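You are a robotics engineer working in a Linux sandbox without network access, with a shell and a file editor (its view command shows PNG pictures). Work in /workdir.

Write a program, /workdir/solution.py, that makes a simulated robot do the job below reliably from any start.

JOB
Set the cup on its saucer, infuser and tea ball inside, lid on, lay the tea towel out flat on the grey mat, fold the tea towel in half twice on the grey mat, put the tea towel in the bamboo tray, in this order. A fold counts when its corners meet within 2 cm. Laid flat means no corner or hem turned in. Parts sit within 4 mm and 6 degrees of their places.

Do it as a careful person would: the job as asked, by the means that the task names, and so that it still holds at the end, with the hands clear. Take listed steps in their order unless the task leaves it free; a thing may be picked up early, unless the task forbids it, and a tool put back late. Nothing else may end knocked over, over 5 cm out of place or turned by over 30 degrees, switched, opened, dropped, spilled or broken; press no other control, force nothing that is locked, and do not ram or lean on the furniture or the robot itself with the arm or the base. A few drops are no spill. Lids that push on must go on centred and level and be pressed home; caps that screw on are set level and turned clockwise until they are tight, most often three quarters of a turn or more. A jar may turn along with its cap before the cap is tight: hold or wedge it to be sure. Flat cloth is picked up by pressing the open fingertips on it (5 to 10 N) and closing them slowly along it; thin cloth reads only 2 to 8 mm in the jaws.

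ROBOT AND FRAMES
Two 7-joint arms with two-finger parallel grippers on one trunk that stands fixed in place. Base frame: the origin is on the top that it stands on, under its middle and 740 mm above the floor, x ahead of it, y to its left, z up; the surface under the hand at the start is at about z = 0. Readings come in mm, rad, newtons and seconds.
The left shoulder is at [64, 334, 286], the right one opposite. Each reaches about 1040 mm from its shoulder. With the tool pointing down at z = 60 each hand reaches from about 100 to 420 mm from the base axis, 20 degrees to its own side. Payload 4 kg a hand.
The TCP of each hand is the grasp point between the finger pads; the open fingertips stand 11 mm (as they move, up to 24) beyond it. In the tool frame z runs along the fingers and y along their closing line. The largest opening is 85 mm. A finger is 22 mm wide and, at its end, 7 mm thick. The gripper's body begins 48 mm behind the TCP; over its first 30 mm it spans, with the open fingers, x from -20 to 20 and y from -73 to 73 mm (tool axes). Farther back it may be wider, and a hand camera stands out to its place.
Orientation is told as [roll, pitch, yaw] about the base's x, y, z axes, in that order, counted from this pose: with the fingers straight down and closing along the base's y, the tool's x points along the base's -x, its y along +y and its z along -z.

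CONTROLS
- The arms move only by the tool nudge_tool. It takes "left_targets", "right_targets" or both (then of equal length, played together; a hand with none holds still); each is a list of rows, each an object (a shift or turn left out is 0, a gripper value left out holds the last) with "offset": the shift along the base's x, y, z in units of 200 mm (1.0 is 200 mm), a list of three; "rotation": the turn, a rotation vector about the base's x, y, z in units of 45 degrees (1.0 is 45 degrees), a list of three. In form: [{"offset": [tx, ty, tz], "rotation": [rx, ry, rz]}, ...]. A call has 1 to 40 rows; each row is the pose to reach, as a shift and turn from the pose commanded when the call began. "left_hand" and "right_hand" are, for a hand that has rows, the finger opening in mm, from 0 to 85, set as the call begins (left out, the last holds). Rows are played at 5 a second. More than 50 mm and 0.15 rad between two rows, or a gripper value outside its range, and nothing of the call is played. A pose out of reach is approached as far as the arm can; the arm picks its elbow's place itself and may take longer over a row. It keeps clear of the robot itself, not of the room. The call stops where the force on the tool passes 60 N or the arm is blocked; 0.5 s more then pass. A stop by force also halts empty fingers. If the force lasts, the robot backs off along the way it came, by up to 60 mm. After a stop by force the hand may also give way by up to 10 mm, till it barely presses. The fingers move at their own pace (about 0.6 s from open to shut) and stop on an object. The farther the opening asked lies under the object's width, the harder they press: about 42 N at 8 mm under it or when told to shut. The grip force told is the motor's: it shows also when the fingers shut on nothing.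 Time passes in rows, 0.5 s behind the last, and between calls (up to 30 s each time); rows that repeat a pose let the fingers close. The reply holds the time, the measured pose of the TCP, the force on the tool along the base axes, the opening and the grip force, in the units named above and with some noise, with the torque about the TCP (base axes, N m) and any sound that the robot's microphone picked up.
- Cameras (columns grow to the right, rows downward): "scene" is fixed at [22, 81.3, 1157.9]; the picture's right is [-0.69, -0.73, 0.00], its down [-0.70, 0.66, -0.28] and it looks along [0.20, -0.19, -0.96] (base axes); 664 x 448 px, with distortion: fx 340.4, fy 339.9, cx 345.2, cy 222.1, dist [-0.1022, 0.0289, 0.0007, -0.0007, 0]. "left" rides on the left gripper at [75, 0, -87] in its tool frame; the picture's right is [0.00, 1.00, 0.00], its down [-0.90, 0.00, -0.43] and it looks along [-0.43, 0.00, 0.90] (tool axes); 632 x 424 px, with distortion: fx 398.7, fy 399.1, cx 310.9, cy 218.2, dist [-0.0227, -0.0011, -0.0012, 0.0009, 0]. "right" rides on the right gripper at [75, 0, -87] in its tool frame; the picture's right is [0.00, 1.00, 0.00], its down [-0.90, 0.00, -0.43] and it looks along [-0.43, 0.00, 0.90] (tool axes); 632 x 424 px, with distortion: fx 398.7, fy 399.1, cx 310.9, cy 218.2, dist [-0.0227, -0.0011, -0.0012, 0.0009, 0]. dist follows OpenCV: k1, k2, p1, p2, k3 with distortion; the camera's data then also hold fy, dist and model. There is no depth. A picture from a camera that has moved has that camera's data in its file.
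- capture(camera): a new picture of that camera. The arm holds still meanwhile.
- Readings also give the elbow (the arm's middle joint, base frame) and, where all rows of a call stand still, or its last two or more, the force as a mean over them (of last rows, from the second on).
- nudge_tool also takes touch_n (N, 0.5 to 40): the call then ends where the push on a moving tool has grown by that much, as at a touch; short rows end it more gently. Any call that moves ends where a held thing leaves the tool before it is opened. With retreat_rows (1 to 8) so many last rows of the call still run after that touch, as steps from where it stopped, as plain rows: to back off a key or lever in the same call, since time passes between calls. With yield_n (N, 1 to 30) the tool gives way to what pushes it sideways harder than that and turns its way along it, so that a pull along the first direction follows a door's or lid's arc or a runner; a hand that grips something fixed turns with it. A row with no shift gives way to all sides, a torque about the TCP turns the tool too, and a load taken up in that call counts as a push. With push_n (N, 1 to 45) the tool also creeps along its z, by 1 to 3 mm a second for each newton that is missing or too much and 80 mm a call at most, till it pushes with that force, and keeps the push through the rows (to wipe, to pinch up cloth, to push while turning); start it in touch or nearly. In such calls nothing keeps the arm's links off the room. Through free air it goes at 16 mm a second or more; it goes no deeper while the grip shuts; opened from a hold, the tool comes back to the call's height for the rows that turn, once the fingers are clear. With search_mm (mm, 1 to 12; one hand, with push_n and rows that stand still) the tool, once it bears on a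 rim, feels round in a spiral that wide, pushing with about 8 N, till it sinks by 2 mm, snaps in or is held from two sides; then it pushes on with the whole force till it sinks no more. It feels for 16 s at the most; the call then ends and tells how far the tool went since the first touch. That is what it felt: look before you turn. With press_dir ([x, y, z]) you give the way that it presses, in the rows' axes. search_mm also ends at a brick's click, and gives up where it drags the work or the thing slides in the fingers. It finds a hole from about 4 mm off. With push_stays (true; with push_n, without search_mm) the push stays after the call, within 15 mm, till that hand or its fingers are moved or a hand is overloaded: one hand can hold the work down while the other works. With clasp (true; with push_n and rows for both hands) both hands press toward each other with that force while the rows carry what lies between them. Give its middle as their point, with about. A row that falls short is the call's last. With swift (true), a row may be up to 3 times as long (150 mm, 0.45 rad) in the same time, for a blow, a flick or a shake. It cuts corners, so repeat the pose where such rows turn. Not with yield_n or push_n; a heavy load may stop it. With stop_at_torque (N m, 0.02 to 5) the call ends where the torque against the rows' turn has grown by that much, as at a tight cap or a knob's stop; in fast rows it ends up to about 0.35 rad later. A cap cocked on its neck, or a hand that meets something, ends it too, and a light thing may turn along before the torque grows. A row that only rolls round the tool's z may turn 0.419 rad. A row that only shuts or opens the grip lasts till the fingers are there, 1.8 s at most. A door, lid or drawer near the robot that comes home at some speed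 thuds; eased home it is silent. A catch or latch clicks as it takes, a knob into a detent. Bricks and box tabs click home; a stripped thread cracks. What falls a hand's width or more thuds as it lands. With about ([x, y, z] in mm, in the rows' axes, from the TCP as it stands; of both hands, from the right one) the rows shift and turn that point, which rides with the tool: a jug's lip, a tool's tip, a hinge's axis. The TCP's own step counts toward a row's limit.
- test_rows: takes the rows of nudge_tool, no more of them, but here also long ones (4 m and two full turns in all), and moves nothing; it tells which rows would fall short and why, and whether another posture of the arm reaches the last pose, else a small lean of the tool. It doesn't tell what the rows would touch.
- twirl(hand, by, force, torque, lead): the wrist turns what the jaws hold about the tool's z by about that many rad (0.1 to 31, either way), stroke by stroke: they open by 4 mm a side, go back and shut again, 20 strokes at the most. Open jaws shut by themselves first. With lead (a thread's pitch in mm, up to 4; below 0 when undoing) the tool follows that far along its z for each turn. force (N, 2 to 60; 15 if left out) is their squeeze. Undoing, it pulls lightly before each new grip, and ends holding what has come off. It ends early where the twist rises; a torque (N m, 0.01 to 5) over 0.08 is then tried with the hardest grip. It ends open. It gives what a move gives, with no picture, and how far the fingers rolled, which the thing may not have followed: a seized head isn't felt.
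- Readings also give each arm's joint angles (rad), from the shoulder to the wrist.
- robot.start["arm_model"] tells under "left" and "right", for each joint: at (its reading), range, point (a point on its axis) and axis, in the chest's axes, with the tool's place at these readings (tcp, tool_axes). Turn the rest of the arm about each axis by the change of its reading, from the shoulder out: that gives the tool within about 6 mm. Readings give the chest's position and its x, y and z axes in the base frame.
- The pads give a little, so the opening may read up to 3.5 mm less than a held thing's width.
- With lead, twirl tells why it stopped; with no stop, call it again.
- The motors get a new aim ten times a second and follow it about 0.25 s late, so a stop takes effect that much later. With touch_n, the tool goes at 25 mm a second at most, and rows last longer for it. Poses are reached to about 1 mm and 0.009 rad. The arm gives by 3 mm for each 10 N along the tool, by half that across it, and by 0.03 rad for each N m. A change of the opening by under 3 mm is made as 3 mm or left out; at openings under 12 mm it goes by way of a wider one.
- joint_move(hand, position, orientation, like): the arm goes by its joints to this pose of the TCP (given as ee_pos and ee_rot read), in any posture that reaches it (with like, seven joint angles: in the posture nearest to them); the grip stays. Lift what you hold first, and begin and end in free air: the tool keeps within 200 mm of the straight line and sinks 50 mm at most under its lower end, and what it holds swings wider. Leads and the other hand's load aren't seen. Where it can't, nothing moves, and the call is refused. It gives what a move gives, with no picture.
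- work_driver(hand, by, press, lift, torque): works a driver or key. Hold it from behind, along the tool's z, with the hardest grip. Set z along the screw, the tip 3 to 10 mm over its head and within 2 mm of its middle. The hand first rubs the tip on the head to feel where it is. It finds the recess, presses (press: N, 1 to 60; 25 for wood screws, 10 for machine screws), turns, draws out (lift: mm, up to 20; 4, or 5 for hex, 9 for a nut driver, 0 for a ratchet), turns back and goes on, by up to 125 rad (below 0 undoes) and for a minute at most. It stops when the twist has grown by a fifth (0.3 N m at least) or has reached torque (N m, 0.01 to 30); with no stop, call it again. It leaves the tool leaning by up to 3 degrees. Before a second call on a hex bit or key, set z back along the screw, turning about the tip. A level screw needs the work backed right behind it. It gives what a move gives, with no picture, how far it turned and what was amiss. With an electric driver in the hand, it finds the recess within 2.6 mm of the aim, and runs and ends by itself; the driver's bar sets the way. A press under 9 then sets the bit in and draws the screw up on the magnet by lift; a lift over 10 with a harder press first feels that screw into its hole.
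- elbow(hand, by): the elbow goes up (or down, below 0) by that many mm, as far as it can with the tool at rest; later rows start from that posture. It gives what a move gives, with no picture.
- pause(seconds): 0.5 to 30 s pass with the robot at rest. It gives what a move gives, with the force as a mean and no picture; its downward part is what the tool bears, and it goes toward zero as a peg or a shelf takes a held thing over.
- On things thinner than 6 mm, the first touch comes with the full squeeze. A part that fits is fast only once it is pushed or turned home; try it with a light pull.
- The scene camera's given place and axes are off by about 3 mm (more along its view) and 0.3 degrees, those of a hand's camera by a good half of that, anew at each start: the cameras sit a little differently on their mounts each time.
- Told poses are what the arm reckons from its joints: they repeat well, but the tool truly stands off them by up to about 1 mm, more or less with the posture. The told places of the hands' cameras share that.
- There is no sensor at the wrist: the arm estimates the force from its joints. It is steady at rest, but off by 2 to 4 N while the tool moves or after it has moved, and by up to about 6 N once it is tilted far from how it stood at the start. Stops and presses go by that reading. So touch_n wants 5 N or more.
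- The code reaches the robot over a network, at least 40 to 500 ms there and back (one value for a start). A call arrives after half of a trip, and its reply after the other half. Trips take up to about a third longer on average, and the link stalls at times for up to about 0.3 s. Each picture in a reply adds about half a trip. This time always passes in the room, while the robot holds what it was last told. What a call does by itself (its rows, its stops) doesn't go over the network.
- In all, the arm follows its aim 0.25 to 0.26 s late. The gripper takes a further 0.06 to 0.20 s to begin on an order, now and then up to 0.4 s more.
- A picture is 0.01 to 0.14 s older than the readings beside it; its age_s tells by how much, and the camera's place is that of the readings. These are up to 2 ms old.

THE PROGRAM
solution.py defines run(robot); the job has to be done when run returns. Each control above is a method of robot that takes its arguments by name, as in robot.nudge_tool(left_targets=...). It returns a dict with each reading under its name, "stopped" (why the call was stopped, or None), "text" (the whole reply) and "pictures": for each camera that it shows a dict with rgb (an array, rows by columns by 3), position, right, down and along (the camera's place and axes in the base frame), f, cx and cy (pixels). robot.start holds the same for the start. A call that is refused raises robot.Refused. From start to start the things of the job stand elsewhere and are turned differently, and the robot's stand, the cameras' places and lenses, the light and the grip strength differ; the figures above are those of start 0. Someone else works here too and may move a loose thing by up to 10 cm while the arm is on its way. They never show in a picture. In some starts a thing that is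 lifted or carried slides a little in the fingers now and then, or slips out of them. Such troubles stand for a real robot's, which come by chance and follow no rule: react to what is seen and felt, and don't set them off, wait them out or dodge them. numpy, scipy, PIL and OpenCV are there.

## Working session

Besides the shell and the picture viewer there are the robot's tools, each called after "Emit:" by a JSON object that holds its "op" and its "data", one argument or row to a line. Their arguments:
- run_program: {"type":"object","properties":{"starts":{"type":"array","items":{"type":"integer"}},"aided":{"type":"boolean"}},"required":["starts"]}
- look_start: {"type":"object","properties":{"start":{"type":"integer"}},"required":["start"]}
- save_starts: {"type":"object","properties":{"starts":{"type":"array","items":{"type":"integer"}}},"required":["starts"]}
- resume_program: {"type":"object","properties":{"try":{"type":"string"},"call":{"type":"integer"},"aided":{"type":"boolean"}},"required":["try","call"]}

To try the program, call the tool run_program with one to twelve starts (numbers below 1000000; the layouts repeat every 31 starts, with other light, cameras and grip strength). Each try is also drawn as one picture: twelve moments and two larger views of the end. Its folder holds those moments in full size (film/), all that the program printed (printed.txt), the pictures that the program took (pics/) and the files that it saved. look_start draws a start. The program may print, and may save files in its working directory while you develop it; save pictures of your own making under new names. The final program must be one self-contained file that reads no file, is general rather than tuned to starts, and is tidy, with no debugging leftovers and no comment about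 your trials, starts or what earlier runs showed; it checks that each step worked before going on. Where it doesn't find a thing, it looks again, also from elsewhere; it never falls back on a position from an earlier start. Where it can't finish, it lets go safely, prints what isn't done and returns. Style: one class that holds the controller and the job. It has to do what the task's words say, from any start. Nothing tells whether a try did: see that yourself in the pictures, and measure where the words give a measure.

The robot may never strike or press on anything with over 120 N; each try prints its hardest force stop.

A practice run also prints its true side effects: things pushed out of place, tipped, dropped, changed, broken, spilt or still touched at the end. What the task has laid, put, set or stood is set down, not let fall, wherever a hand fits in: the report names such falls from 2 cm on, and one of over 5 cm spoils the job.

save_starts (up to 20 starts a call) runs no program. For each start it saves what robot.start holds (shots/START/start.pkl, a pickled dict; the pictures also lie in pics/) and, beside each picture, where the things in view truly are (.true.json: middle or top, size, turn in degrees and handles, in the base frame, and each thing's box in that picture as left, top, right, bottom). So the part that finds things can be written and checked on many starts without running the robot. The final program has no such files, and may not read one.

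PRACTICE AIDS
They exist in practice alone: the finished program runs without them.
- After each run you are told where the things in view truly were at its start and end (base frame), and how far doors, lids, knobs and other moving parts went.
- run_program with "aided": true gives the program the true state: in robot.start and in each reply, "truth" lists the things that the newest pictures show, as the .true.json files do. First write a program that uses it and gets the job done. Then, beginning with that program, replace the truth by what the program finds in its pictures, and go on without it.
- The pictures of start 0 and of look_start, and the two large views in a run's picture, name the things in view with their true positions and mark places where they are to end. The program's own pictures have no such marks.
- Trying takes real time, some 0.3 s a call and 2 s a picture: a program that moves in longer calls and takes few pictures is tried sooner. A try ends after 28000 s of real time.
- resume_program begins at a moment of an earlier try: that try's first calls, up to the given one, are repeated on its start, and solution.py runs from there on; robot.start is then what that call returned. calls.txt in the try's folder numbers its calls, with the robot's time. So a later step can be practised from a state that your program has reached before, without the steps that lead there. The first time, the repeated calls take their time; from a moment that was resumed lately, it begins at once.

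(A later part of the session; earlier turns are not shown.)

```bash
cd /workdir/dev; sed -n 1,260p p_cloth.py
```

```text
    # ------------------------------------------------------- looking at the towel

    def site_point(self, across, along, height=0.0):
        """A point given from the middle of the towel's site; across leads from the left hand to the right."""
        return self.site + across * self.across + along * self.along + height * UP

    def look_at_towel(self, hand, point, yaw, distance, height=2.0):
        return self.see_towel(self.look(hand, point, yaw, distance, -20 if hand == "left" else -12), point, height)

    def survey_towel(self, point, distance=570, height=2.0):
        """Look at the towel where it should lie, and search for it if it does not show there whole."""
        towel = self.look_at_towel("left", point, self.azimuth(self.across) + 180, distance, height)
        return towel if towel and towel["whole"] else self.search_towel(height)

    def search_towel(self, height=2.0):
        """Look for the towel with the right hand, wherever the overhead camera or the last look suggests."""
        self.move({hand: self.retire(hand) for hand in HANDS})
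        around = self.site_point(250, -120)
        towel = self.see_towel(self.capture("scene"), around)
        for yaw in (180, 135, 225):
            around = towel["centre"] if towel else around
            towel = self.look_at_towel("right", around, yaw, 530, height) or towel
            if towel and towel["whole"]:
                break
        if not towel:
            raise Trouble("the towel is not to be seen")
        return towel

    # --------------------------------------------------------- pinching the towel

    def table_pose(self, hand, point, yaw, pitch):
        """The pose that sets both fingertips on the table about the point."""
        return self.make_pose(hand, point * [1, 1, 0] + 11 * np.sin(np.radians(abs(pitch))) * UP, yaw, pitch)

    def pinch_poses(self, hand, point, closing, opening=PINCH):
        """The table poses that close along that line, in reach and clear of all else."""
        poses = []
        for side in (90, -90):
            for pitch in sorted(range(-36, 37, 3), key=abs):
                pose = self.table_pose(hand, point, self.azimuth(closing) + side, pitch)
                if (25 < self.twist(hand, pose) < 335 and self.in_reach(hand, pose)
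                        and self.clearance(pose, opening, self.obstacles()) > 1):
                    poses.append(pose)
                    break
        return poses

    def tip_pinches(self, hand, tip, hem=None):
        """Ways to pinch a tip, as (cost, pose); best is to close square to a hem that leaves it in that direction."""
        middle = self.unit(tip["sides"][0] + tip["sides"][1])
        grips = [(40, tip["point"] + 22 * middle, middle), (90, tip["point"] + 20 * middle, np.cross(UP, middle))]
        if tip["score"] > SURE or hem is not None and tip["sides"][0] @ tip["sides"][1] < 0.3:
            for edge in tip["sides"]:
                inward = self.unit(middle - (middle @ edge) * edge)
                grips += [(deeper + (0 if hem is None or edge @ hem > 0.7 else 70),
                           tip["point"] + (14 + deeper) * edge + 16 * inward, inward) for deeper in (0, 12)]
        return [(cost + 3 * abs(pose[4]), pose)
                for cost, point, closing in grips for pose in self.pinch_poses(hand, point, closing)]

    def strain(self, hand, yaw, points):
        """A cost for how near the wrist comes to its stops at those points, and the hand to other things at the last."""
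        worst = max(abs(yaw - self.bearing(hand, point) - 180) for point in points)
        room = self.clearance(np.r_[points[-1], yaw, 0, 0], PINCH, self.obstacles())
        return 0.3 * worst + 3 * max(0, worst - 140) + 2 * max(0, -room)

    def approach(self, poses, opening):
        """Bring the opened hands over those poses; any other free hand makes way."""
        for hand in set(HANDS) - set(poses) - self.holding:
            if self.gap(self.pose(hand), self.rest_pose(hand)) > 20:
                self.go({hand: self.retire(hand)})
        self.go({hand: self.shifted(pose, 150 * UP) for hand, pose in poses.items()}, opening=opening)
        for hand in poses:
            self.straighten(hand)
        self.go({hand: self.shifted(pose, 12 * UP) for hand, pose in poses.items()})

    def pinch(self, poses, opening=PINCH):
        """Press the open fingertips on the cloth and shut them."""
        self.approach(poses, opening)
        for hand, pose in poses.items():
            self.holding.add(hand)
            self.move({hand: self.shifted(pose, -10 * UP)}, step=5, rigid=True, touch_n=6)
            self.grip([hand], 0, hold=1, push_n=8)
            self.check_hold()

    def press(self, poses):
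        """Set the fingertips on the cloth, one hand after the other."""
        for hand, pose in poses.items():
            self.holding.add(hand)
            self.move({hand: self.shifted(pose, -25 * UP)}, step=5, rigid=True, touch_n=5)

    def gather(self, poses, shift):
        """Take all layers of the folded towel, in a ridge that the wide-open fingers raise as they shut.

        A small pinch first creases the top layer: a round ridge would prop the jaws apart. The ridge is then
        gathered from a place that is shifted by so much.
        """
        self.approach(poses, 34)
        self.press(poses)
        for opening in (0, 16, 34):
            self.grip(poses, opening, push_n=6)
        self.move({hand: self.shifted(self.pose(hand), 12 * UP) for hand in poses}, rigid=True)
        poses = {hand: self.shifted(pose, shift) for hand, pose in poses.items()}
        self.move({hand: self.shifted(pose, 6 * UP) for hand, pose in poses.items()}, opening=OPEN, rigid=True)
        self.press(poses)
        for opening in SLOWLY:
            self.grip(poses, opening, push_n=self.V["push"])
            if opening in (40, 0): self.probe(opening)
        self.check_hold()

    def catch_flap(self, hand, pose):
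        """Shut the fingers just above the table; they take a corner that stands up there by its two faces."""
        self.approach({hand: pose}, WIDE)
        self.go({hand: self.shifted(pose, 3 * UP)}, rigid=True)
        self.grip([hand], 0, hold=1)
        if self.width(hand) > 0.7:
            self.holding.add(hand)

    def check_hold(self):
        if not all(0.7 < self.width(hand) < 25 for hand in self.holding):
            raise Trouble("the towel is not in the fingers")

    def carry(self, paths, **options):
        """A move with the towel in the fingers."""
        self.go(paths, **options)
        self.check_hold()

    def let_go(self, hands, opening=PINCH):
        self.grip(hands, opening)
        self.holding -= set(hands)
        self.move({hand: self.shifted(self.pose(hand), -60 * self.fingers(self.pose(hand))) for hand in hands})

    def put_down_towel(self):
        """Lower whatever still hangs in the fingers onto the site and let go."""
        for hand in sorted(self.holding, key=self.width):
            pose = self.pose(hand)
            if self.holding == {hand} and self.width(hand) > 0.7 and pose[2] > 30:
                side = -1 if hand == "left" else 1
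                course = self.site_point(60 * side, 120, max(pose[2], 130)), self.site_point(90 * side, -60, 12)
                if self.move({hand: [np.r_[point, pose[3], 0, 0] for point in course]}) == "fell short":
                    self.straighten(hand)
                    self.move({hand: np.r_[course[1], pose[3], 0, 0]})
            self.let_go([hand])
            self.move({hand: self.retire(hand)})

    # -------------------------------------------------------- spreading the towel

    def pair_path(self, stations):
        """Waypoints for both hands from pairs of points; each hand turns with the line between the two."""
        poses = {hand: self.pose(hand) for hand in HANDS}
        start = self.azimuth(poses["right"] - poses["left"])
        paths = {hand: [] for hand in HANDS}
        for points in stations:
            turn = self.wrapped(self.azimuth(points[1] - points[0]) - start)
            for hand, point in zip(HANDS, points):
                pose = self.eased(hand, np.r_[point, poses[hand][3] + turn, 0.0, 0.0])
                paths[hand].append(self.cleared(hand, pose, PINCH))
        return paths

    @staticmethod
    def station(middle, direction, width):
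        return middle - width / 2 * direction, middle + width / 2 * direction

    def pair_station(self):
        left, right = self.pose("left")[:3], self.pose("right")[:3]
        return (left + right) / 2, self.unit((right - left) * [1, 1, 0]), self.gap(left, right)

    def carry_pair(self, middle, direction):
        """Lift what both hands hold and bring it to hang there."""
        start, first, width = self.pair_station()
        turn = self.wrapped(self.azimuth(direction) - self.azimuth(first))
        start[2] = max(start[2], 200)
        self.carry(self.pair_path([
            self.station(start + (middle - start) * share, self.heading(self.azimuth(first) + turn * share), width - 6)
            for share in np.linspace(0, 1, 2 + int(abs(turn) / 30))]))

    def pull_taut(self):
        """Move the hands apart until the cloth between them pulls; returns their distance."""
        middle, direction, _ = self.pair_station()
        self.move(self.pair_path([self.station(middle, direction, np.hypot(LONG, SHORT))]), step=4.5, touch_n=5)
        self.check_hold()
        return self.pair_station()[2]

    def hem_course(self):
        """The places that the middle of a held short hem passes as the towel is laid.

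        The towel is drawn over the table's edge first, so that its far hem trails.
        """
        return [self.site_point(0, along, height)
                for along, height in ((150, 380), (270, 365), (270, 325), (150, 290), (-102, 35), (-140, 20))]

    def hem_stations(self, hand):
        """The points that this hand passes as it lays the towel by a short hem."""
        return [self.station(place, self.across, SHORT - 30)[HANDS.index(hand)] for place in self.hem_course()]

    def lay_by_hem(self, width):
        """Draw the towel, hanging by a short hem, down onto its site; the opened fingers sweep that hem outward."""
        self.go(self.pair_path([self.station(place, self.across, width - 10) for place in self.hem_course()[1:]]), step=38)
        self.grip(HANDS, PINCH)
        self.holding.clear()
        self.move({hand: [self.shifted(self.pose(hand), -ahead * self.along - 10 * UP) for ahead in (10, 52)]
                   for hand in HANDS}, step=18)

    def lay_for_next_corner(self, width):
        """Draw the towel, hanging by a diagonal or a long hem, down so that a free corner trails onto the site."""
        if width > LONG:
            turn, course = 0, ((-165, 240, 290, 10), (-160, 170, 215, 10), (-135, -20, 100, 15), (-115, -130, 8, 45))
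        else:
            turn, course = -35, ((125, 213, 330, 10), (50, 105, 235, 10), (-89, -93, 35, 10), (-115, -130, 8, 10))
        direction = self.heading(self.azimuth(self.across) + turn)
        self.carry(self.pair_path([(self.site_point(*left), self.site_point(*left) + (width - slack) * direction)
                                   for *left, slack in course]))

    def stretch_and_lay(self):
        """Stretch what both hands hold and lay the towel by it, once it is a short hem.

        Until then the right hand moves on from corner to corner, while the left one keeps its hold.
        """
        for _ in range(4):
            self.carry_pair(self.hem_course()[0], self.across)
            width = self.pull_taut()
            if width < SHORT:
                return self.lay_by_hem(width)
            self.lay_for_next_corner(width)
            self.let_go(["right"])
            self.pinch({"right": self.second_corner("right")})
        raise Trouble("no short hem comes to hand")

    def hems(self, towel):
        """The stretches of the outline that may be free short hems, as (doubt, first tip, second tip)."""
        found = []
        for first, second in permutations(towel["tips"], 2):
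            reach = second["point"] - first["point"]
            shortfall = SHORT - np.linalg.norm(reach)
            outline = np.roll(towel["outline"], -first["index"], 0)
            stretch = outline[:(second["index"] - first["index"]) % len(outline) + 1] - first["point"]
            bow = np.abs(self.cross(stretch, self.unit(reach))).max()
            doubt = np.logaddexp(0, [-first["odds"], -second["odds"]]).sum() + max(shortfall, bow) / 60
            if -12 < shortfall < 90 and bow < 45 and doubt < 4 * towel["area"] / (LONG * SHORT) - 0.8:
                found.append((doubt, first, second))
        return found

    def best_hem_hold(self, towel):
        """The best poses in which to take a free short hem, rather the far one, with both hands, or None."""
        choices = []
        for doubt, *tips in self.hems(towel):
            for order in (tips, tips[::-1]):
                line = self.unit(order[1]["point"] - order[0]["point"])
                turn = self.wrapped(self.azimuth(self.across) - self.azimuth(line))
                if not -55 < turn < 110:
                    continue
                options = [[(cost + self.strain(hand, pose[3] + turn, self.hem_stations(hand)), pose)
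                            for cost, pose in self.tip_pinches(hand, order[k], (1 - 2 * k) * line)]
                           for k, hand in enumerate(HANDS)]
                farness = (order[0]["point"] + order[1]["point"] - 2 * towel["centre"]) @ self.along
                choices += [(300 * doubt - farness / 4 + a + b, {"left": left, "right": right})
                            for a, left in options[0] for b, right in options[1]
                            if self.between_hands((left, right), PINCH) > 40]
        return min(choices, key=lambda choice: choice[0])[1] if choices else None

    def take_open_hem(self, towel, side):
```

```bash
cd /workdir/dev; sed -n 260,500p p_cloth.py; cat p_clothvis.py
```

```text
    def take_open_hem(self, towel, side):
        """Take the far (side 1) or near (side -1) hem of a towel that lies almost open.

        A corner that is turned in is caught by its flap if that lies on top.
        """
        _, across, along, _ = self.frame(towel)
        turn, poses = self.wrapped(self.azimuth(self.across) - self.azimuth(across)), {}

        def easiest(hand, choices):
            return min(choices, key=lambda pose: self.strain(hand, pose[3] + turn, self.hem_stations(hand)) + 3 * abs(pose[4]))

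        for hand, corner, edge in zip(HANDS, self.corners(towel)[[3, 2] if side > 0 else [0, 1]], (across, -across)):
            cut, diagonal = self.gap(corner, towel["outline"]).min(), self.unit(edge - side * along)
            choices = self.pinch_poses(hand, corner + cut * diagonal, diagonal, WIDE)
            if cut > FLAT and choices:
                self.catch_flap(hand, easiest(hand, choices))
            if hand not in self.holding:
                point = corner + max(cut - 5, 0) * diagonal - 16 * side * along
                choices = next(filter(None, (self.pinch_poses(hand, point + depth * edge, along) for depth in (14, 24, 36))), None)
                if not choices:
                    raise Trouble("the hem is out of reach")
                poses[hand] = easiest(hand, choices)
        if poses:
            self.pinch(poses)

    def drag_by_corner(self, towel):
        """Hang the towel from its likeliest corner in the right hand and draw it out over the mat."""
        start, end = self.site_point(-120, 130, 480), self.site_point(265, -235, 8)
        choices = []
        for tip in towel["tips"]:
            turn = self.wrapped(self.azimuth(start - end) - self.azimuth(tip["sides"][0] + tip["sides"][1]))
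            merit = 150 * tip["odds"] - 2 * max(0, self.outside(self.mat, tip["point"]) + 20) + self.random.uniform(0, 80)
            for cost, pose in self.tip_pinches("right", tip):
                yaw = self.make_pose("right", (start + end) / 2, pose[3] + turn)[3]
                choices.append((cost + self.strain("right", yaw, (start, end)) - merit, pose, yaw))
        if not choices:
            raise Trouble("no part of the towel is in reach")
        _, pose, yaw = min(choices, key=lambda choice: choice[0])
        self.pinch({"right": pose})
        above = np.r_[(pose[:2] + self.site[:2]) / 2, 440]
        self.carry({"right": [self.raised("right", 200), np.r_[above, (pose[3] + yaw) / 2, 0, 0], np.r_[start, yaw, 0, 0]]})
        self.carry({"right": np.r_[end, yaw, 0, 0]})

    def second_corner(self, hand):
        """A pinch for the free hand: best a corner a short hem away from the held one.

        The left hand, which begins, may also take the far end; the right one takes a corner that trails.
        """
        view = (self.site_point(25, -30), 180, 570) if hand == "left" else (self.site_point(70, 40), 215, 450)
        towel = self.look_at_towel(hand, *view)
        held, choices = self.pose(OTHER[hand]), []
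        for tip in towel["tips"] if towel else []:
            line = (tip["point"] - held[:3]) * (1 if hand == "right" else -1)
            distance = self.gap(tip["point"], held)
            if hand == "left":
                merit = 2 * distance + 300 * (tip["score"] > 0.8 and distance < LONG)
            elif line @ self.along > 110 and distance < LONG + 15:
                merit = -2 * abs(distance - SHORT + 20)
            else:
                continue
            turn = self.azimuth(self.across) - self.azimuth(line)
            merit += 100 * tip["odds"]
            choices += [(cost + self.strain(hand, pose[3] + turn, self.hem_stations(hand)) - merit, pose)
                        for cost, pose in self.tip_pinches(hand, tip, self.unit(held[:3] - tip["point"]))
                        if distance > 160 and self.between_hands((pose, held), PINCH) > 30]
        if not choices:
            raise Trouble("no second corner is in reach")
        return min(choices, key=lambda choice: choice[0])[1]

    def flaws(self, towel):
        """How far the outline falls short at each corner of a towel that lies almost open on its site, or None."""
        _, across, _, size = self.frame(towel)
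        if np.abs(size - [SHORT, LONG]).max() > 35 or across @ self.across < 0.94 or towel["area"] < 0.9 * size.prod():
            return None
        return self.gap(self.corners(towel)[:, None], towel["outline"]).min(1)

    def lies_flat(self, towel):
        """Whether the towel lies open on its site, with no corner or hem turned in."""
        middle, across, _, _ = self.frame(towel)
        offset, outline = middle - self.site, towel["outline"]
        if (self.flaws(towel) is None or across @ self.across < 0.98 or abs(offset @ self.across) > 35
                or offset @ self.along < -50 or self.outside(self.mat, outline).max() > 4):
            return False
        corners = self.corners(towel)
        sides = self.gap(corners, np.roll(corners, -1, 0))
        border = np.linspace(corners, np.roll(corners, -1, 0), 12, endpoint=False).reshape(-1, 1, 3)
        return (self.gap(border, outline).min(1).max() < FLAT
                and (sides - [SHORT, LONG, SHORT, LONG]).reshape(2, 2).mean(0).min() > -15)

    def spread_towel(self, towel):
        """Lay the towel out flat on its site; returns how it lies.

        It is laid again by a hem for as long as that helps, else it is shaken out from one corner. Laying
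        it by the far hem turns it over, which brings a corner that was turned under to the top.
        """
        best, patience, side = 0.0, 0, -1
        for _ in range(24):
            if self.lies_flat(towel):
                return towel
            share, flaws = towel["area"] / (LONG * SHORT), self.flaws(towel)
            best, patience = (share, 4) if share > best + 0.02 else (best, patience - 1)
            try:
                if flaws is not None and patience > 0:
                    side = -1 if side > 0 and flaws[:2].max() > FLAT > flaws[2:].max() else 1
                    self.take_open_hem(towel, side)
                else:
                    hold, side = patience > 3 and self.best_hem_hold(towel), -1
                    if not hold:
                        best = 0.0
                        self.drag_by_corner(towel)
                    self.pinch(hold or {"left": self.second_corner("left")})
                self.stretch_and_lay()
            except Trouble as trouble:
                self.note(trouble)
                patience -= 1
            self.put_down_towel()
            towel = self.survey_towel(self.site_point(0, 5))
        raise Trouble("the towel does not lie flat")

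    # ---------------------------------------------------------- folding the towel

    def check_fold(self, towel, wanted):
        """The folded towel's outline has to fill a rectangle of the wanted size."""
        if not towel or not towel["whole"]:
            raise Trouble("the folded towel is not to be seen")
        size = self.frame(towel)[3]
        if np.abs(size - wanted - 4).max() > 18 or towel["area"] < 0.84 * size.prod():
            raise Trouble("the fold came out crooked")
        return towel

    def edge_middle(self, towel, outward):
        """The middle of the towel's side that faces that way."""
        middle = self.frame(towel)[0]
        offsets = towel["outline"] - middle
        return middle + (offsets[np.abs(self.cross(offsets, outward)) < 20] @ outward).max() * outward

    def fold_once(self, towel):
        """Lift the towel by the middles of its long hems and lay the two halves down together."""
        _, across, along, _ = self.frame(towel)
        corners, poses = self.corners(towel), {}
        for hand, inward, hem in zip(HANDS, (across, -across), (corners[[0, 3]], corners[[1, 2]])):
            middle = self.between_stripes(towel, hem.mean(0), along, STRIPE_PITCH * LONG, inward)
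            choices = self.pinch_poses(hand, middle + 12 * inward, along)
            if not choices:
                raise Trouble("the long hems are out of reach")
            poses[hand] = min(choices, key=lambda pose: self.heading(pose[3]) @ across)
        self.pinch(poses)
        width = self.pair_station()[2]

        def course(*places):
            return self.pair_path([self.station(self.site_point(0, *place), self.across, width) for place in places])

        self.carry(course((0, 110), (60, 200), (265, 190), (265, 165)), step=30, hold=2)
        self.go(course((150, 137), (10, 16), (-5, 7)), step=25)
        self.let_go(HANDS, 30)
        return self.check_fold(self.survey_towel(self.site_point(0, 85), 470, 6), (SHORT, LONG / 2))

    def fold_again(self, sheet):
        """Lift the folded sheet by its middle line, give it a quarter turn and lay the two halves down together."""
        _, across, along, _ = self.frame(sheet)
        corners, poses = self.corners(sheet), {}
        for hand, side, inward, depth, pitch in zip(HANDS, (corners[2:], corners[:2]), (-along, along), (27, 20), (-24, -14)):
            middle = self.between_stripes(sheet, side.mean(0), across, STRIPE_PITCH * SHORT, inward)
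            poses[hand] = self.table_pose(hand, middle + depth * inward + 2 * across, self.azimuth(-inward), pitch)
        self.gather(poses, self.V['shift'] * across)
        middle, direction, _ = self.pair_station()
        turn = self.wrapped(self.azimuth(self.across) - self.azimuth(direction))
        poses = {hand: self.pose(hand) for hand in HANDS}

        def course(*keys):
            """Both hands move as one, by keys of a place, a share of the turn and a tilt."""
            paths = {hand: [] for hand in HANDS}
            for (place, share, tilt), hand in product(keys, HANDS):
                motion = Rotation.from_rotvec(tilt * self.across, degrees=True) * Rotation.from_euler("z", share * turn, degrees=True)
                paths[hand].append(self.describe(place + motion.apply(poses[hand][:3] - middle),
                                                 motion * Rotation.from_matrix(self.axes(poses[hand]) @ TOOL_DOWN),
                                                 poses[hand][3] + share * turn))
            return paths

        above, outside = middle + 135 * UP, self.site_point(0, 265, 140)
        self.carry(course(*[(above + share * (outside - above), share, 0) for share in np.linspace(0, 1, 7)],
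                          (self.site_point(0, 265, self.V["hang"]), 1, 0)), step=25, hold=2, rigid=True)
        self.probe("hang")
        self.carry(course(*[(self.site_point(0, *place), 1, tilt)
                            for *place, tilt in ((160, 76, 10), (75, 20, 35), (50, 14, 40))]), step=20, rigid=True)
        self.probe("laid")
        self.let_go(HANDS, 22)
        return self.check_fold(self.survey_towel(self.site_point(0, 85), 400, 10), (LONG / 2, SHORT / 2))

    # --------------------------------------------------- putting the towel away

    def lay_in_tray(self, stack):
        """Gather the folded towel near its first fold and draw it low over the tray's rim, with its hems trailing."""
        _, across, along, _ = self.frame(stack)
        self.tray = self.find_tray([self.look("right", self.tray["centre"], self.azimuth(across) - 90, 480)]) or self.tray
        way = self.heading(self.azimuth(across) + (self.tray["yaw"] - self.azimuth(across) + 45) % 90 - 45)
        pose = self.table_pose("right", self.edge_middle(stack, across) - self.V["inset"] * across, self.azimuth(across) - 90, 0)
        self.gather({"right": pose}, 0 * UP)
        course = [self.make_pose("right", self.tray["centre"] + ahead * way + height * UP, self.azimuth(way) - 90)
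                  for ahead, height in ((-160, 60), (-75, 60), (-20, 38), (25, 20))]
        self.carry({"right": [self.shifted(pose, 60 * UP), *course[:2]]}, step=15)
        self.probe("rim")
        self.carry({"right": course[2:]}, step=15)
        self.probe("in")
        self.move({"right": self.shifted(course[-1], -30 * UP)}, step=4, rigid=True, touch_n=5)
        for opening in (22, 36, 48, 58, 68, 76, OPEN):
            self.move({"right": self.shifted(self.pose("right"), 1.5 * way)}, opening=opening, rigid=True, push_n=6)
        self.probe("open")
        self.let_go(["right"], OPEN)
        stack = self.look_at_towel("right", self.tray["centre"], self.azimuth(way) - 90, 370, 14)
        if self.outside(self.tray, self.check_fold(stack, (LONG / 2, SHORT / 2))["outline"]).max() > -4:
            raise Trouble("the towel lies on the tray's rim")

    # -------------------------------------------------------------------- the job

    def put_towel_away(self):
        """Spread and fold the towel and put it in the tray; after a mishap it is spread out anew."""
        self.plan_site()
        for _ in range(5):
            towel = self.spread_towel(self.search_towel())
            try:
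                return self.lay_in_tray(self.fold_again(self.fold_once(towel)))
            except Trouble as trouble:
                self.note(trouble)
                self.put_down_towel()
        raise Trouble("the towel does not come out neatly folded")

    def run(self):
        jobs = ["put the tea set together", "lay out, fold and put away the towel"]
        try:
            self.survey_table()
            self.assemble()
            jobs.pop(0)
            self.put_towel_away()
        except (Trouble, self.robot.Refused) as trouble:
            print(f"Not done: {'; '.join(jobs)} ({trouble}).")
            self.put_down_towel()
        self.move({hand: self.retire(hand) for hand in HANDS})

    # ---------------------------------------------------------- seeing the towel

    def see_towel(self, picture, around, height=2.0):
        """Outline and corners of the towel in a picture, or None."""
        image, seen, origin = self.top_view(picture, "rgb", [around[0], around[1], height], 400)
        image = cv2.GaussianBlur(image.astype(np.float32), (0, 0), 0.8)
        hue = (np.log((image[..., 2] + 10) / (image[..., 0] + 10)) - picture["grey"] @ [-1, 1, 0]) * seen
        if (hue > 0.5).sum() < 400:
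            return None
        blue = np.clip((hue - np.median(hue[hue > 0.5]) + 0.5) / 0.4, 0, 1) * seen
        mask = cv2.morphologyEx((blue > 0.35).astype(np.uint8), cv2.MORPH_OPEN, np.ones((3, 3)))
        mask = cv2.morphologyEx(mask, cv2.MORPH_CLOSE, cv2.getStructuringElement(cv2.MORPH_ELLIPSE, (15, 15)))
        ring = max(cv2.findContours(mask, cv2.RETR_EXTERNAL, cv2.CHAIN_APPROX_NONE)[0], key=cv2.contourArea)
        area = cv2.contourArea(ring, True)
        if abs(area) < 600:
            return None
        ring = ring[::int(np.sign(area)), 0].astype(float)
        ring = np.r_[ring, ring[:1]]
        walked = np.r_[0, np.cumsum(np.linalg.norm(np.diff(ring, axis=0), axis=1))]
        ring = np.stack([np.interp(np.arange(walked[-1]), walked, ring[:, k]) for k in (0, 1)], 1)
        clear = self.sample(cv2.erode(seen.astype(np.uint8), np.ones((9, 9))), ring[None])[0] > 0
        towel = {"outline": np.c_[ring + origin[:2], np.zeros(len(ring))], "area": abs(area), "whole": clear.all(),
                 "blue": blue, "origin": origin}
        towel["centre"] = towel["outline"].mean(0)
        towel["tips"] = [self.describe_tip(towel, index) for index in self.tip_indices(towel["outline"]) if clear[index]]
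        return towel

    def frame(self, towel):
        """The least rectangle round the towel: middle, axes (across and along the site) and size along them."""
        middle, size, turn = cv2.minAreaRect(towel["outline"][:, :2].astype(np.float32))
        quarters = round((self.azimuth(self.across) - turn) / 90)
        across = self.heading(turn + 90 * quarters)
        return np.r_[middle, 0.0], across, np.cross(UP, across), np.roll(size, quarters)

    def corners(self, towel):
        """Where the middle parts of the towel's four sides would meet, anticlockwise from the near left."""
        middle, across, along, size = self.frame(towel)
        points = np.stack([(towel["outline"] - middle) @ axis for axis in (across, along)], 1)
        lines = []
        for axis, side in ((0, -1), (1, -1), (0, 1), (1, 1)):
            part = points[(side * points[:, axis] > 0) & (np.abs(points[:, 1 - axis]) < 0.36 * size[1 - axis])]
            slope, offset = np.polyfit(part[:, 1 - axis], part[:, axis], 1)
            lines.append([*np.roll([1, -slope], axis), -offset])
        meets = np.cross(lines, np.roll(lines, -1, 0))
        return middle + meets[:, :2] / meets[:, 2:] @ [across, along]

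    def between_stripes(self, towel, point, along, pitch, inward):
        """The place midway between two stripes that is nearest to a point of the towel's border."""
        steps = np.linspace(-1, 1, 80, endpoint=False) * pitch
        places = point - towel["origin"] + steps[:, None, None] * along + np.arange(5, 18)[:, None] * inward
        wave = self.sample(towel["blue"], places).mean(1) @ np.exp(2j * np.pi * steps / pitch)
        return point + np.angle(wave) / (2 * np.pi) * pitch * along

    def tip_indices(self, outline):
        """Where an anticlockwise outline, one point a mm, comes to a point."""
        ahead, behind = np.roll(outline, -20, 0) - outline, np.roll(outline, 20, 0) - outline
        angle = np.degrees(np.arctan2(self.cross(ahead, behind), (ahead * behind).sum(1))) % 360
        sharpest = np.min([np.roll(angle, k) for k in range(-10, 11)], 0)
        return np.flatnonzero((angle < 145) & (angle == sharpest))

    def describe_tip(self, towel, index):
        """A point of the outline, with a score for how well the stripes there fit a corner of the towel.

        "odds" are the log odds that it is a corner, from that score, its sharpness and how far it stands out.
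        """
        outline = towel["outline"]
        sides = [self.unit(outline[(index + 20 * way) % len(outline)] - outline[index]) for way in (1, -1)]
        tip = {"index": index, "point": outline[index], "sides": sides, "score": 0.0}
        bluntness = max(np.degrees(np.arccos(sides[0] @ sides[1])) - 92, 0)
        a, b = np.meshgrid(np.arange(2.0, 46), np.arange(2.0, 42))
        stripes = np.maximum(np.clip(4.0 - np.abs(a + 0.5 - STRIPE * LONG), 0, 2),
                             np.clip(3.6 - np.abs(b + 0.5 - STRIPE * SHORT), 0, 2))
        for span in (22, 42):
            hems = []
            for way in (1, -1):
                points = outline[(index + way * np.arange(4, span)) % len(outline)]
                middle = points.mean(0)
                along = np.linalg.svd(points - middle, full_matrices=False)[2][0]
                hems.append((middle, along * np.sign(along @ (middle - outline[index])),
                             np.abs(self.cross(points - middle, along)).max()))
            (first, ahead, bow), (second, behind, other_bow) = hems
            if self.cross(ahead, behind) < 0.88 or max(bow, other_bow) > 2.5:
                continue
            point = first + ahead * self.cross(second - first, behind) / self.cross(ahead, behind)
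            if self.gap(point, outline[index]) > 6:
                continue
            for long, short in ((ahead, behind), (behind, ahead)):
                places = point - towel["origin"] + a[..., None] * long + b[..., None] * short
                white = 1 - self.sample(towel["blue"], places)
                score = np.corrcoef(white.ravel(), stripes.ravel())[0, 1] if white.std() > 0.01 else 0.0
                if score > tip["score"]:
                    tip.update(point=point, sides=[ahead, behind], score=score)
        tip["odds"] = (8 * max(tip["score"] - 0.45, 0) - 0.05 * bluntness
                       + 0.009 * self.gap(tip["point"], towel["centre"]) - 1)
        return tip
```

```bash
cd /workdir/dev; cat p_see.py p_tea.py; cat ../runs/129_start1/log.txt; cat ../runs/129_start1/printed.txt
```

```text
    # --------------------------------------------------------------- seeing things

    def likeness(self, tones, hue):
        """How well tones fit a hue, however deep or pale it shows, from 0 to 1."""
        depth = np.hypot(*hue)
        if depth == 0:
            return np.exp(-(tones[..., :2] ** 2).sum(-1) / 0.11 ** 2)
        along, aside = tones[..., :2] @ hue / depth, self.cross(tones, np.array(hue)) / depth
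        return np.clip(2 * along / depth - 0.3, 0, 1) * np.exp(-(aside / 0.11) ** 2)

    def find_rectangle(self, pictures, likeness, size, top):
        """The block of that size whose border best fits a likeness of tones, or None."""
        scale, band, votes = 2.5, 12, 0.0
        for picture in pictures:
            tones, seen, origin = self.top_view(picture, "tones", WORK + top * UP, 720, scale)
            votes = votes + seen * (likeness(tones) - 0.5)
        votes = np.clip(votes, -0.5, 0.5).astype(np.float32)
        reach = int((np.hypot(*size) / 2 + band) / scale)
        x, y = np.meshgrid(*[np.arange(-reach, reach + 1) * scale] * 2)

        def match(yaw):
            beyond = self.outside(self.block([0, 0], yaw, np.array(size) / 2, 14, top), np.stack([x, y, 0 * x], -1))
            kernel = -np.clip(beyond / scale, -1, 1) * (np.abs(beyond) < band)
            _, score, _, place = cv2.minMaxLoc(cv2.filter2D(votes, -1, 2 * kernel / np.abs(kernel).sum(),
                                                            borderType=cv2.BORDER_CONSTANT))
            return score, yaw, place

        yaw = max(map(match, range(0, 90 if size[0] == size[1] else 180, 5)))[1]
        score, yaw, place = max(map(match, yaw + np.arange(-3, 3.1, 0.5)))
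        return self.block(origin[:2] + scale * np.array(place), yaw, np.array(size) / 2, 14, top) if score > 0.3 else None

    def find_tray(self, pictures):
        return self.find_rectangle(pictures, lambda tones: self.likeness(tones, BAMBOO), (240, 240), 28)

    def outline_match(self, picture, part, places, blur):
        """How well a part's outlines show in the picture, for each place [x, y, z of its top, tilt].

        The tilt, in radians, is about the picture's right; blur is how far off an edge may be, in mm.
        """
        ways = np.array([self.heading(angle) for angle in np.arange(0, 360, 7.5)])
        middle, points, normals = places[:, :3].mean(0), [], []
        for radius, height, rounding in part["edges"]:
            ring = radius * ways + (height - part["height"]) * UP
            normal = np.cross(np.cross(UP, ways), picture["position"] - middle - ring)
            normal /= np.linalg.norm(normal, axis=1, keepdims=True)
            points.append(ring + rounding * normal)
            normals.append(np.sign(rounding) * normal)
        points, normals = np.concatenate(points), np.concatenate(normals)
        points = places[:, None, :3] + points + places[:, 3, None, None] * np.cross(picture["right"], points)
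        inner, outer = (self.sample(picture["tones"], self.project(picture, points + side * blur * normals))
                        for side in (-1, 1))
        step = (inner - outer) @ np.r_[2 * self.unit(np.array(part["hue"])), part["bright"]]
        seen = self.sample(picture["seen"], self.project(picture, points))
        return (seen * self.likeness(inner, part["hue"]) * np.tanh(np.maximum(step, 0) / 0.4)).mean(1)

    def see_part(self, picture, name, near, reach, loose=False):
        """Where a part of the tea set shows within reach of a place of its foot: (foot, tilt, match).

        Only a loose part, one in the fingers, may be tilted.
        """
        part = PARTS[name]
        x, y = (axis.ravel() for axis in np.meshgrid(*[np.arange(-reach, reach + 1, 2 + reach / 150)] * 2))
        places = np.r_[near + part["height"] * UP, 0] + np.c_[x, y, 0 * x, 0 * x]
        chunks = np.array_split(places, 1 + len(places) // 2000)
        best = places[np.argmax(np.concatenate([self.outline_match(picture, part, chunk, 2.2) for chunk in chunks]))]
        ray = best[:3] - picture["position"]
        pixel = np.linalg.norm(ray) / picture["f"]
        places = best + self.random.normal(size=(500, 4)) * [1.5, 1.5, 1.5, 0.04 * loose]
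        places[:, :3] += self.random.normal(size=(500, 1)) * 4 * self.unit(ray)
        for blur in np.geomspace(2.0, 1.2 * pixel, 9):
            match = self.outline_match(picture, part, places, blur)
            elite = places[np.argsort(match)[-50:]]
            best = elite.mean(0)
            places = best + self.random.normal(size=(300, 50)) @ (elite - best) * 1.15 / np.sqrt(50)
        turned = np.cross(picture["right"], UP) * best[3]
        return best[:3] - part["height"] * (UP + turned), np.degrees(best[3]), match.max()

    def on_stack(self, name):
        return name in self.feet and self.feet[name][2] > TRAY_FLOOR

    def spot_part(self, picture, name, near, reach, least):
        """The foot of a standing part, if it shows at least that well. A part on the stack keeps its height."""
        foot, _, match = self.see_part(picture, name, near, reach)
        if match < least:
            return None
        floor = near[2] if self.on_stack(name) else TRAY_FLOOR * (self.outside(self.tea_tray, foot) < 0)
        ray = foot + PARTS[name]["edges"][0][1] * UP - picture["position"]
        return foot + ray * (floor - foot[2]) / ray[2]

    # ---------------------------------------------------------- finding the things

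    def survey_table(self):
        """Look over the table, from other places if need be, for the mat and the two trays."""
        pictures = []
        for shift in ELSEWHERE:
            pictures += [self.look(hand, point + shift, *view) for hand, point, *view in VIEWS]
            self.mat = self.find_rectangle(pictures, lambda tones: self.likeness(tones, GREY), (860, 540), 0)
            self.tea_tray = self.find_rectangle(pictures, lambda tones: np.clip(-0.6 - 2 * tones[..., 2], 0, 1), (200, 200), 14)
            self.tray = self.find_tray(pictures)
            if self.mat and self.tea_tray and self.tray:
                return
        raise Trouble("the mat and the trays are not all to be seen")

    def find_parts(self):
        """Find the saucer and the parts that are not on it yet, looking round the tea tray for as long as one is missing."""
        missing = [name for name in PARTS if not self.on_stack(name)]
        for shift in (*ELSEWHERE, [200, -200, 0]):
            middle = self.tea_tray["centre"] + [-40, -70, 0] + shift
            picture = self.look("left", middle, 165, 440)
            for name in missing[:]:
                least = 0.2 if name == "saucer" else 0.4
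                foot = self.spot_part(picture, name, middle + TRAY_FLOOR * UP, 270, least)
                if foot is not None:
                    self.note_place(name, foot)
                    missing.remove(name)
            if not missing:
                return
        raise Trouble(f"the {missing[0]} is not to be seen standing")

    def note_place(self, name, foot):
        """Keep where a part stands; the saucer and what is stacked on it move together."""
        stack = ["saucer", *filter(self.on_stack, ORDER)]
        if name in stack and name in self.feet:
            shift = (foot - self.feet[name]) * [1, 1, 0]
            self.feet.update({other: self.feet[other] + shift for other in stack})
        else:
            self.feet[name] = foot

    def plan_site(self):
        """Choose where the towel is to lie: at the mat's far edge, midway between the tea set and the bamboo tray."""
        self.across = self.heading(self.mat["yaw"])
        self.across *= np.sign(self.across @ (self.tray["centre"] - self.tea_tray["centre"]))
        self.along = np.cross(UP, self.across)
        far = self.mat["centre"] + (self.mat["half"][1] - LONG / 2 - 16) * self.along
        x, y = np.meshgrid(*[np.linspace(-1, 1, 25)] * 2)
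        cloth = far + np.c_[x.ravel(), y.ravel()] * [SHORT / 2, LONG / 2] @ [self.across, self.along]
        shift = max(range(-200, 201, 4), key=lambda shift: min(
            self.outside(thing, cloth + shift * self.across).min() for thing in self.obstacles()))
        self.site = far + shift * self.across

    # ------------------------------------------------------------------ the tea set

    def grasp_pose(self, name):
        """The left hand's pose on a part, as upright as reach allows and clear of all else there and at the saucer."""
        part, others, choices = PARTS[name], self.obstacles(name), []
        height, width = part["grip"]
        for yaw, pitch in product(range(120, 226, 15), range(10, 31, 2)):
            lift = (height + 11 * np.sin(np.radians(pitch))) * UP
            poses = [self.make_pose("left", foot + lift, yaw, pitch) for foot in (self.feet[name], self.seat(name))]
            room = min(self.clearance(poses[0], width + 20, [thing for thing in others if thing is not self.tea_tray]),
                       self.clearance(poses[1], width + 20, self.fixtures), 12)
            if all(self.in_reach("left", pose) and self.twist("left", pose) < 320 for pose in poses):
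                choices.append((pitch + abs(yaw - 165) / 10 - 2 * room, poses[0]))
        if not choices:
            raise Trouble(f"the {name} is out of reach")
        return min(choices, key=lambda choice: choice[0])[1]

    def seat(self, name):
        """Where a part's foot belongs."""
        base, height, _ = PARTS[name]["seat"]
        return self.feet[base] + height * UP

    def way_over(self, goal, name, hang):
        """Waypoints that keep the left hand, and a part whose foot hangs that far under it, low but clear."""
        start, others = self.pose("left"), self.obstacles(name)
        path = np.linspace(start, goal, 3 + int(self.gap(start, goal) / 25))
        berth = min(150, *np.hypot(*path[[0, -1], :2].T))
        path[:, :2] *= np.maximum(berth / np.hypot(*path[:, :2].T), 1)[:, None]
        for pose in path:
            under = [thing["top"] for thing in others[len(self.fixtures):]
                     if self.outside(thing, pose[:3]) < PARTS[name]["radius"] + 55]
            pose[2] = max(under, default=0) + hang + 12
        path[-1] = goal
        path[:-1, 2] = np.maximum(path[:-1, 2], path[1:, 2])
        return [self.raised("left", path[0, 2]), *path[1:]]

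    def pick_up(self, name):
        """Grip a part, after a last look from just above it. Returns its foot's place from the fingertips."""
        part = PARTS[name]
        height, width = part["grip"]
        for _ in range(4):
            grasp, expected = self.grasp_pose(name), self.feet[name]
            hover = self.shifted(grasp, (part["height"] + 28 - height) * UP)
            travel = max(145, hover[2]) * UP
            self.go({"left": [self.raised("left", travel[2]), self.shifted(hover, travel - hover[2] * UP), hover]},
                    opening=width + 20)
            foot = self.spot_part(self.capture("left"), name, expected, 30, 0.25)
            if foot is None:
                del self.feet[name]
                self.find_parts()
                continue
            self.feet[name] = foot
            if self.gap(foot, expected) > 10:
                continue
            grasp, hover = (self.shifted(pose, foot - expected) for pose in (grasp, hover))
            self.go({"left": self.shifted(hover, -15 * UP)}, rigid=True)
            self.move({"left": grasp}, step=8, rigid=True, touch_n=6)
            if self.pose("left")[2] < grasp[2] + 3:
                self.grip(["left"], 0, hold=1)
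                if abs(self.width("left") - width) < 4.5:
                    self.holding.add("left")
                    return foot - self.pose("left")[:3]
            self.release(name)
        raise Trouble(f"the {name} cannot be gripped")

    def release(self, name):
        self.grip(["left"], PARTS[name]["grip"][1] + 18)
        self.holding.discard("left")
        self.move({"left": self.shifted(self.pose("left"), 45 * UP)})

    def line_up(self, name, offset):
        """See the held part and its base in one picture; returns the hand's pose that seats it, and the new offset."""
        base, height, _ = PARTS[name]["seat"]
        if abs(self.width("left") - PARTS[name]["grip"][1]) > 5:
            raise Trouble(f"the {name} slipped out")
        picture, pose = self.capture("left"), self.pose("left")
        target, _, match = self.see_part(picture, base, self.feet[base], 25)
        if match < 0.1:
            raise Trouble(f"the {base} is not where it was")
        foot, tilt, match = self.see_part(picture, name, pose[:3] + offset, 10, name in ("cup", "infuser"))
        if match < 0.12:
            raise Trouble(f"the {name} sits badly in the fingers")
        self.note_place(base, np.r_[target[:2], self.feet[base][2]])
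        offset = Rotation.from_rotvec(-tilt * picture["right"], degrees=True).apply(foot - pose[:3])
        return np.r_[target + height * UP - offset, pose[3], pose[4] + tilt, pose[5]], offset

    def set_down(self, name, offset):
        """Carry the held part over its base and lower it until it is felt to sit."""
        base, height, slack = PARTS[name]["seat"]
        rise = PARTS[base]["height"] - height
        seated = np.r_[self.seat(name) - offset, self.pose("left")[3:]]
        self.go({"left": self.way_over(self.shifted(seated, (rise + 26) * UP), name, -offset[2])}, step=28, rigid=True)
        for _ in range(3):
            seated, offset = self.line_up(name, offset)
            aim = self.shifted(seated, 0.8 * self.heading(seated[3]))
            self.go({"left": [self.shifted(aim, (rise + above) * UP) for above in (20, 7)]}, step=15, rigid=True)
            if slack is None:
                # The fingers do not fit into the infuser: they stop at its rim.
                self.move({"left": self.shifted(aim, (rise - PARTS[name]["grip"][0]) * UP)}, step=4, rigid=True, touch_n=5)
                return self.release(name)
            self.move({"left": self.shifted(aim, -5 * UP)}, step=4, rigid=True, touch_n=5)
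            if self.pose("left")[2] < seated[2] + slack:
                return self.release(name)
            self.go({"left": self.shifted(self.pose("left"), (seated[2] + rise + 26 - self.pose("left")[2]) * UP)},
                    step=10, rigid=True)
        raise Trouble(f"the {name} does not go onto the {base}")

    def put_back(self, name, offset):
        """Stand a part that is still in the fingers where it was picked up."""
        if self.width("left") > PARTS[name]["grip"][1] - 8:
            back = np.r_[self.feet[name] - offset, self.pose("left")[3:]]
            self.move({"left": self.way_over(self.shifted(back, 20 * UP), name, -offset[2])}, step=28)
            self.move({"left": self.shifted(back, -6 * UP)}, step=4, touch_n=5)
        self.release(name)

    def check_stack(self):
        """Look from above at the stack, and strike off the parts at its top that are not in their places.

        One that stands there askew is taken up from there again; one that is gone is looked for.
        """
        picture = self.look("left", self.feet["saucer"] * [1, 1, 0] + 70 * UP, 165, 240)
        saucer = self.spot_part(picture, "saucer", self.feet["saucer"], 110, 0.15)
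        if saucer is not None:
            self.note_place("saucer", saucer)
        while self.stacked:
            name = self.stacked[-1]
            seat, play = self.seat(name), 15 if name == "ball" else 3.5
            foot, _, match = self.see_part(picture, name, seat, 25)
            if match > (0.5 if name == "lid" else 0.25) and abs(foot[2] - seat[2]) < play + 7:
                ray = foot + PARTS[name]["edges"][0][1] * UP - picture["position"]
                self.feet[name] = foot + ray * (seat[2] - foot[2]) / ray[2]
                if self.gap(foot, seat) > play:
                    self.note(f"the {self.stacked.pop()} sits askew")
                break
            self.note(f"the {self.stacked.pop()} is not in its place")
            del self.feet[name]
        if saucer is None or len(self.feet) < len(PARTS):
            self.find_parts()

    def assemble(self):
        """Stack the parts in their order; one that does not go in is put back and gripped anew."""
        self.find_parts()
        for _ in range(3 * len(ORDER)):
            name = ORDER[len(self.stacked)]
            offset = self.pick_up(name)
            try:
                self.set_down(name, offset)
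                self.feet[name] = self.seat(name)
                self.stacked.append(name)
            except Trouble as trouble:
                self.note(trouble)
                self.put_back(name, offset)
            self.check_stack()
            if len(self.stacked) == len(ORDER):
                return
        raise Trouble(f"the {ORDER[len(self.stacked)]} does not stay in its place")
site [396.4 128.4   0. ]
#1 cap left [[249, 287, 2], [543, 286, 2], [547, 283, 1], [250, 286, 1]] 0.51 10.0
   seen 1 whole True area 0.485 [([544, 111], 0.51), ([548, 286], 0.8), ([248, 288], 0.76), ([249, 110], 0.43)]
#2 t=179.6  L[393.3 364.7 161. ] tw171 [-0.  0.] w36.0 F[0 0 0]
#3 t=182.6  L[407.4 350.5  -4.1] tw173 [-0. 60.] w36.0 F[0 0 1]
#4 t=184.9  L[407.7 333.9  -3.4] tw174 [-0. 60.] w36.0 F[1 0 0] stopped in row 8 (left hand): the force on the tool changed by as much as was asked; the c
#5 t=186.8  L[406.3 337.1  -6.1] tw174 [-0. 60.] w36.0 F[ 1 -1  0]
#6 t=190.4  R[394.3 213.1 149.4] tw196 [0. 0.] w85.1 F[0 1 0] E[417. -48. 655.]
#7 t=192.0  R[392.8 213.3  12.4] tw197 [-0.  0.] w85.1 F[1 0 0] E[444.  34. 599.]
#8 t=194.2  R[393.2 213.4 -11.5] tw196 [-0.  0.] w85.1 F[ 1 -1  3] E[445.  50. 586.] stopped in row 7 (right hand): the force on the tool changed by as much as was asked; the 
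#9 t=195.5  R[393.2 213.5 -11.7] tw196 [-0.  0.] w85.6 F[ 0 -1  8] E[445.  50. 586.]
#10 t=197.7  R[394.5 285.5 -11.8] tw194 [-0.  0.] w85.6 F[-2 -3  9] E[446.  83. 557.]
#11 cap left [[252, 359, 1], [545, 353, -5], [549, 351, -5], [252, 354, -8]] 0.51 10.0
#12 cap right [[252, 359, 1], [545, 353, -5], [549, 351, -5], [252, 354, -8]] 0.51 10.0
#13 t=200.7  L[406.1 338.1  14.6] tw174 [ 0. 60.] w34.7 F[ 2  1 -6]
#14 cap left [[252, 361, -1], [543, 355, -9], [547, 354, -8], [253, 354, -11]] 0.51 10.0
#15 t=202.7  L[408.  341.8  11.1] tw174 [-0. 60.] w2.4 F[ 0 -2  0]
#16 cap left [[254, 363, -1], [541, 356, -9], [547, 354, -9], [256, 356, -10]] 0.51 21.0
#17 cap right [[254, 363, -1], [541, 356, -9], [547, 354, -9], [256, 356, -11]] 0.51 21.0
#18 t=205.5  R[392.7 286.8  14. ] tw194 [-0.  0.] w85.1 F[-1  1 -2] E[442.  71. 570.]
#19 t=207.2  R[396.  194.9  13.4] tw197 [-10.  -0.] w37.6 F[0 0 0] E[427.   6. 626.]
#20 t=209.0  R[396.6 196.9   1.6] tw197 [-10.  -0.] w37.6 F[0 0 1] E[426.  19. 619.] stopped in row 5 (right hand): the force on the tool changed by as much as was asked; the 
#21 t=211.4  R[396.9 199.1   3. ] tw197 [-10.   0.] w3.5 F[0 1 6] E[421.  19. 620.]
#22 cap left [[252, 351, 1], [543, 348, 1], [548, 346, 1], [255, 351, 0]] 0.48 22.0
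#23 t=217.6  L[355.2 399.7 112.4] tw257 [-0. 60.] w2.4 F[ 1 -2 -1] R[498.1 385.8  98.4] tw291 [-10.   0.] w3.5 F[ 1  0 -1] E[550.  74. 464.]
#24 cap left [[319, 380, -6], [319, 431, 15], [318, 409, 3], [334, 404, -14]] 0.11 121.0
#25 t=223.6  L[335.2 176.7  11.6] tw-98 [-0. 60.] w2.4 F[ 1 -2 -1] R[472.4 134.    7.4] tw286 [-9. 35.] w3.5 F[2 2 0] E[ 683. -297.  263.]
#26 cap left [[325, 281, 2], [331, 288, 16], [330, 289, 15], [341, 283, 14]] 0.25 29.0
#27 t=225.3  L[336.1 176.6  13.3] tw-98 [-0. 60.] w15.7 F[ 0 -2  1] R[472.6 134.1   7.9] tw286 [-9. 35.] w15.7 F[2 2 2] E[ 683. -297.  264.]
#28 t=226.4  L[330.6 178.7  15.1] tw-98 [-0. 60.] w15.2 F[ 0 -3  1] R[472.6 134.1   7.8] tw286 [-9. 35.] w15.7 F[2 2 2] E[ 683. -297.  264.]
   FELL SHORT {'left': array([299.1, 188.6,  75.8]), 'right': array([472.7,  98.6,  56.3])} {'left': [0.723, 1.131, -0.112, 2.449, -2.908, 1.438, 1.803], 'right': [-1.012, 1.637, -1.513, 2.529, 2.107, 1.134, 0.482]}
#29 cap left [[324, 283, 2], [330, 290, 16], [330, 291, 15], [339, 284, 14]] 0.26 28.0
Traceback (most recent call last):
  File "solution.py", line 1406, in run
    try: experiment(s)
         ~~~~~~~~~~^^^
  File "solution.py", line 1485, in experiment
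    t=fold2(s,t,v); print(s.n,spread3(s),s.frame(t)[3])
  File "solution.py", line 1479, in fold2
    p=s.pose('left'); s.move({'left':[s.shifted(p,120*UP)+[0,0,0,-50,0,0],np.r_[p[:2],200,p[3]-70,0,0]]})
                      ~~~~~~^^^^^^^^^^^^^^^^^^^^^^^^^^^^^^^^^^^^^^^^^^^^^^^^^^^^^^^^^^^^^^^^^^^^^^^^^^^^^
  File "solution.py", line 1333, in move
    r = super().move(*a, **k)
  File "solution.py", line 224, in move
    rows = {hand: poses + poses[-1:] * hold for hand, poses in self.rows_through(paths, step, rigid).items()}
                                                               ~~~~~~~~~~~~~~~~~^^^^^^^^^^^^^^^^^^^^
  File "solution.py", line 212, in rows_through
    raise Trouble("no smooth way for the arm")
<run_path>.Trouble: no smooth way for the arm

real 196
variant {'off': 14, 'roff': 0, 'lean': 60, 'W': 36, 'low': -20, 'back': 75, 'over': 18, 'umax': 0, 'u': 30, 'hang': 112}
edge 214.46923276737604 217.0
slid 11 [36.0, 85.6] [[407, 337, -6], [394, 286, -12]] [[252, 359, 1], [545, 353, -5], [549, 351, -5], [252, 354, -8]] 10.0
up 14 [34.7, 85.1] [[406, 338, 15], [394, 287, -11]] [[252, 361, -1], [543, 355, -9], [547, 354, -8], [253, 354, -11]] 10.0
shut 16 [2.4, 85.6] [[408, 342, 11], [394, 287, -11]] [[254, 363, -1], [541, 356, -9], [547, 354, -9], [256, 356, -10]] 21.0
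pinched 22 [2.4, 3.5] [[408, 342, 11], [397, 199, 3]] [[252, 351, 1], [543, 348, 1], [548, 346, 1], [255, 351, 0]] 22.0
hang 24 [2.4, 3.5] [[355, 400, 112], [498, 386, 98]] [[319, 380, -6], [319, 431, 15], [318, 409, 3], [334, 404, -14]] 121.0
laid 26 [2.4, 3.5] [[335, 177, 12], [472, 134, 7]] [[325, 281, 2], [331, 288, 16], [330, 289, 15], [341, 283, 14]] 29.0
off 29 [15.2, 15.7] [[331, 179, 15], [473, 134, 8]] [[324, 283, 2], [330, 290, 16], [330, 291, 15], [339, 284, 14]] 28.0
EXC , poses in self.rows_through(paths, step, rigid).items()}
                                                               ~~~~~~~~~~~~~~~~~^^^^^^^^^^^^^^^^^^^^
  File "solution.py", line 212, in rows_through
    raise Trouble("no smooth way for the arm")
<run_path>.Trouble: no smooth way for the arm
```

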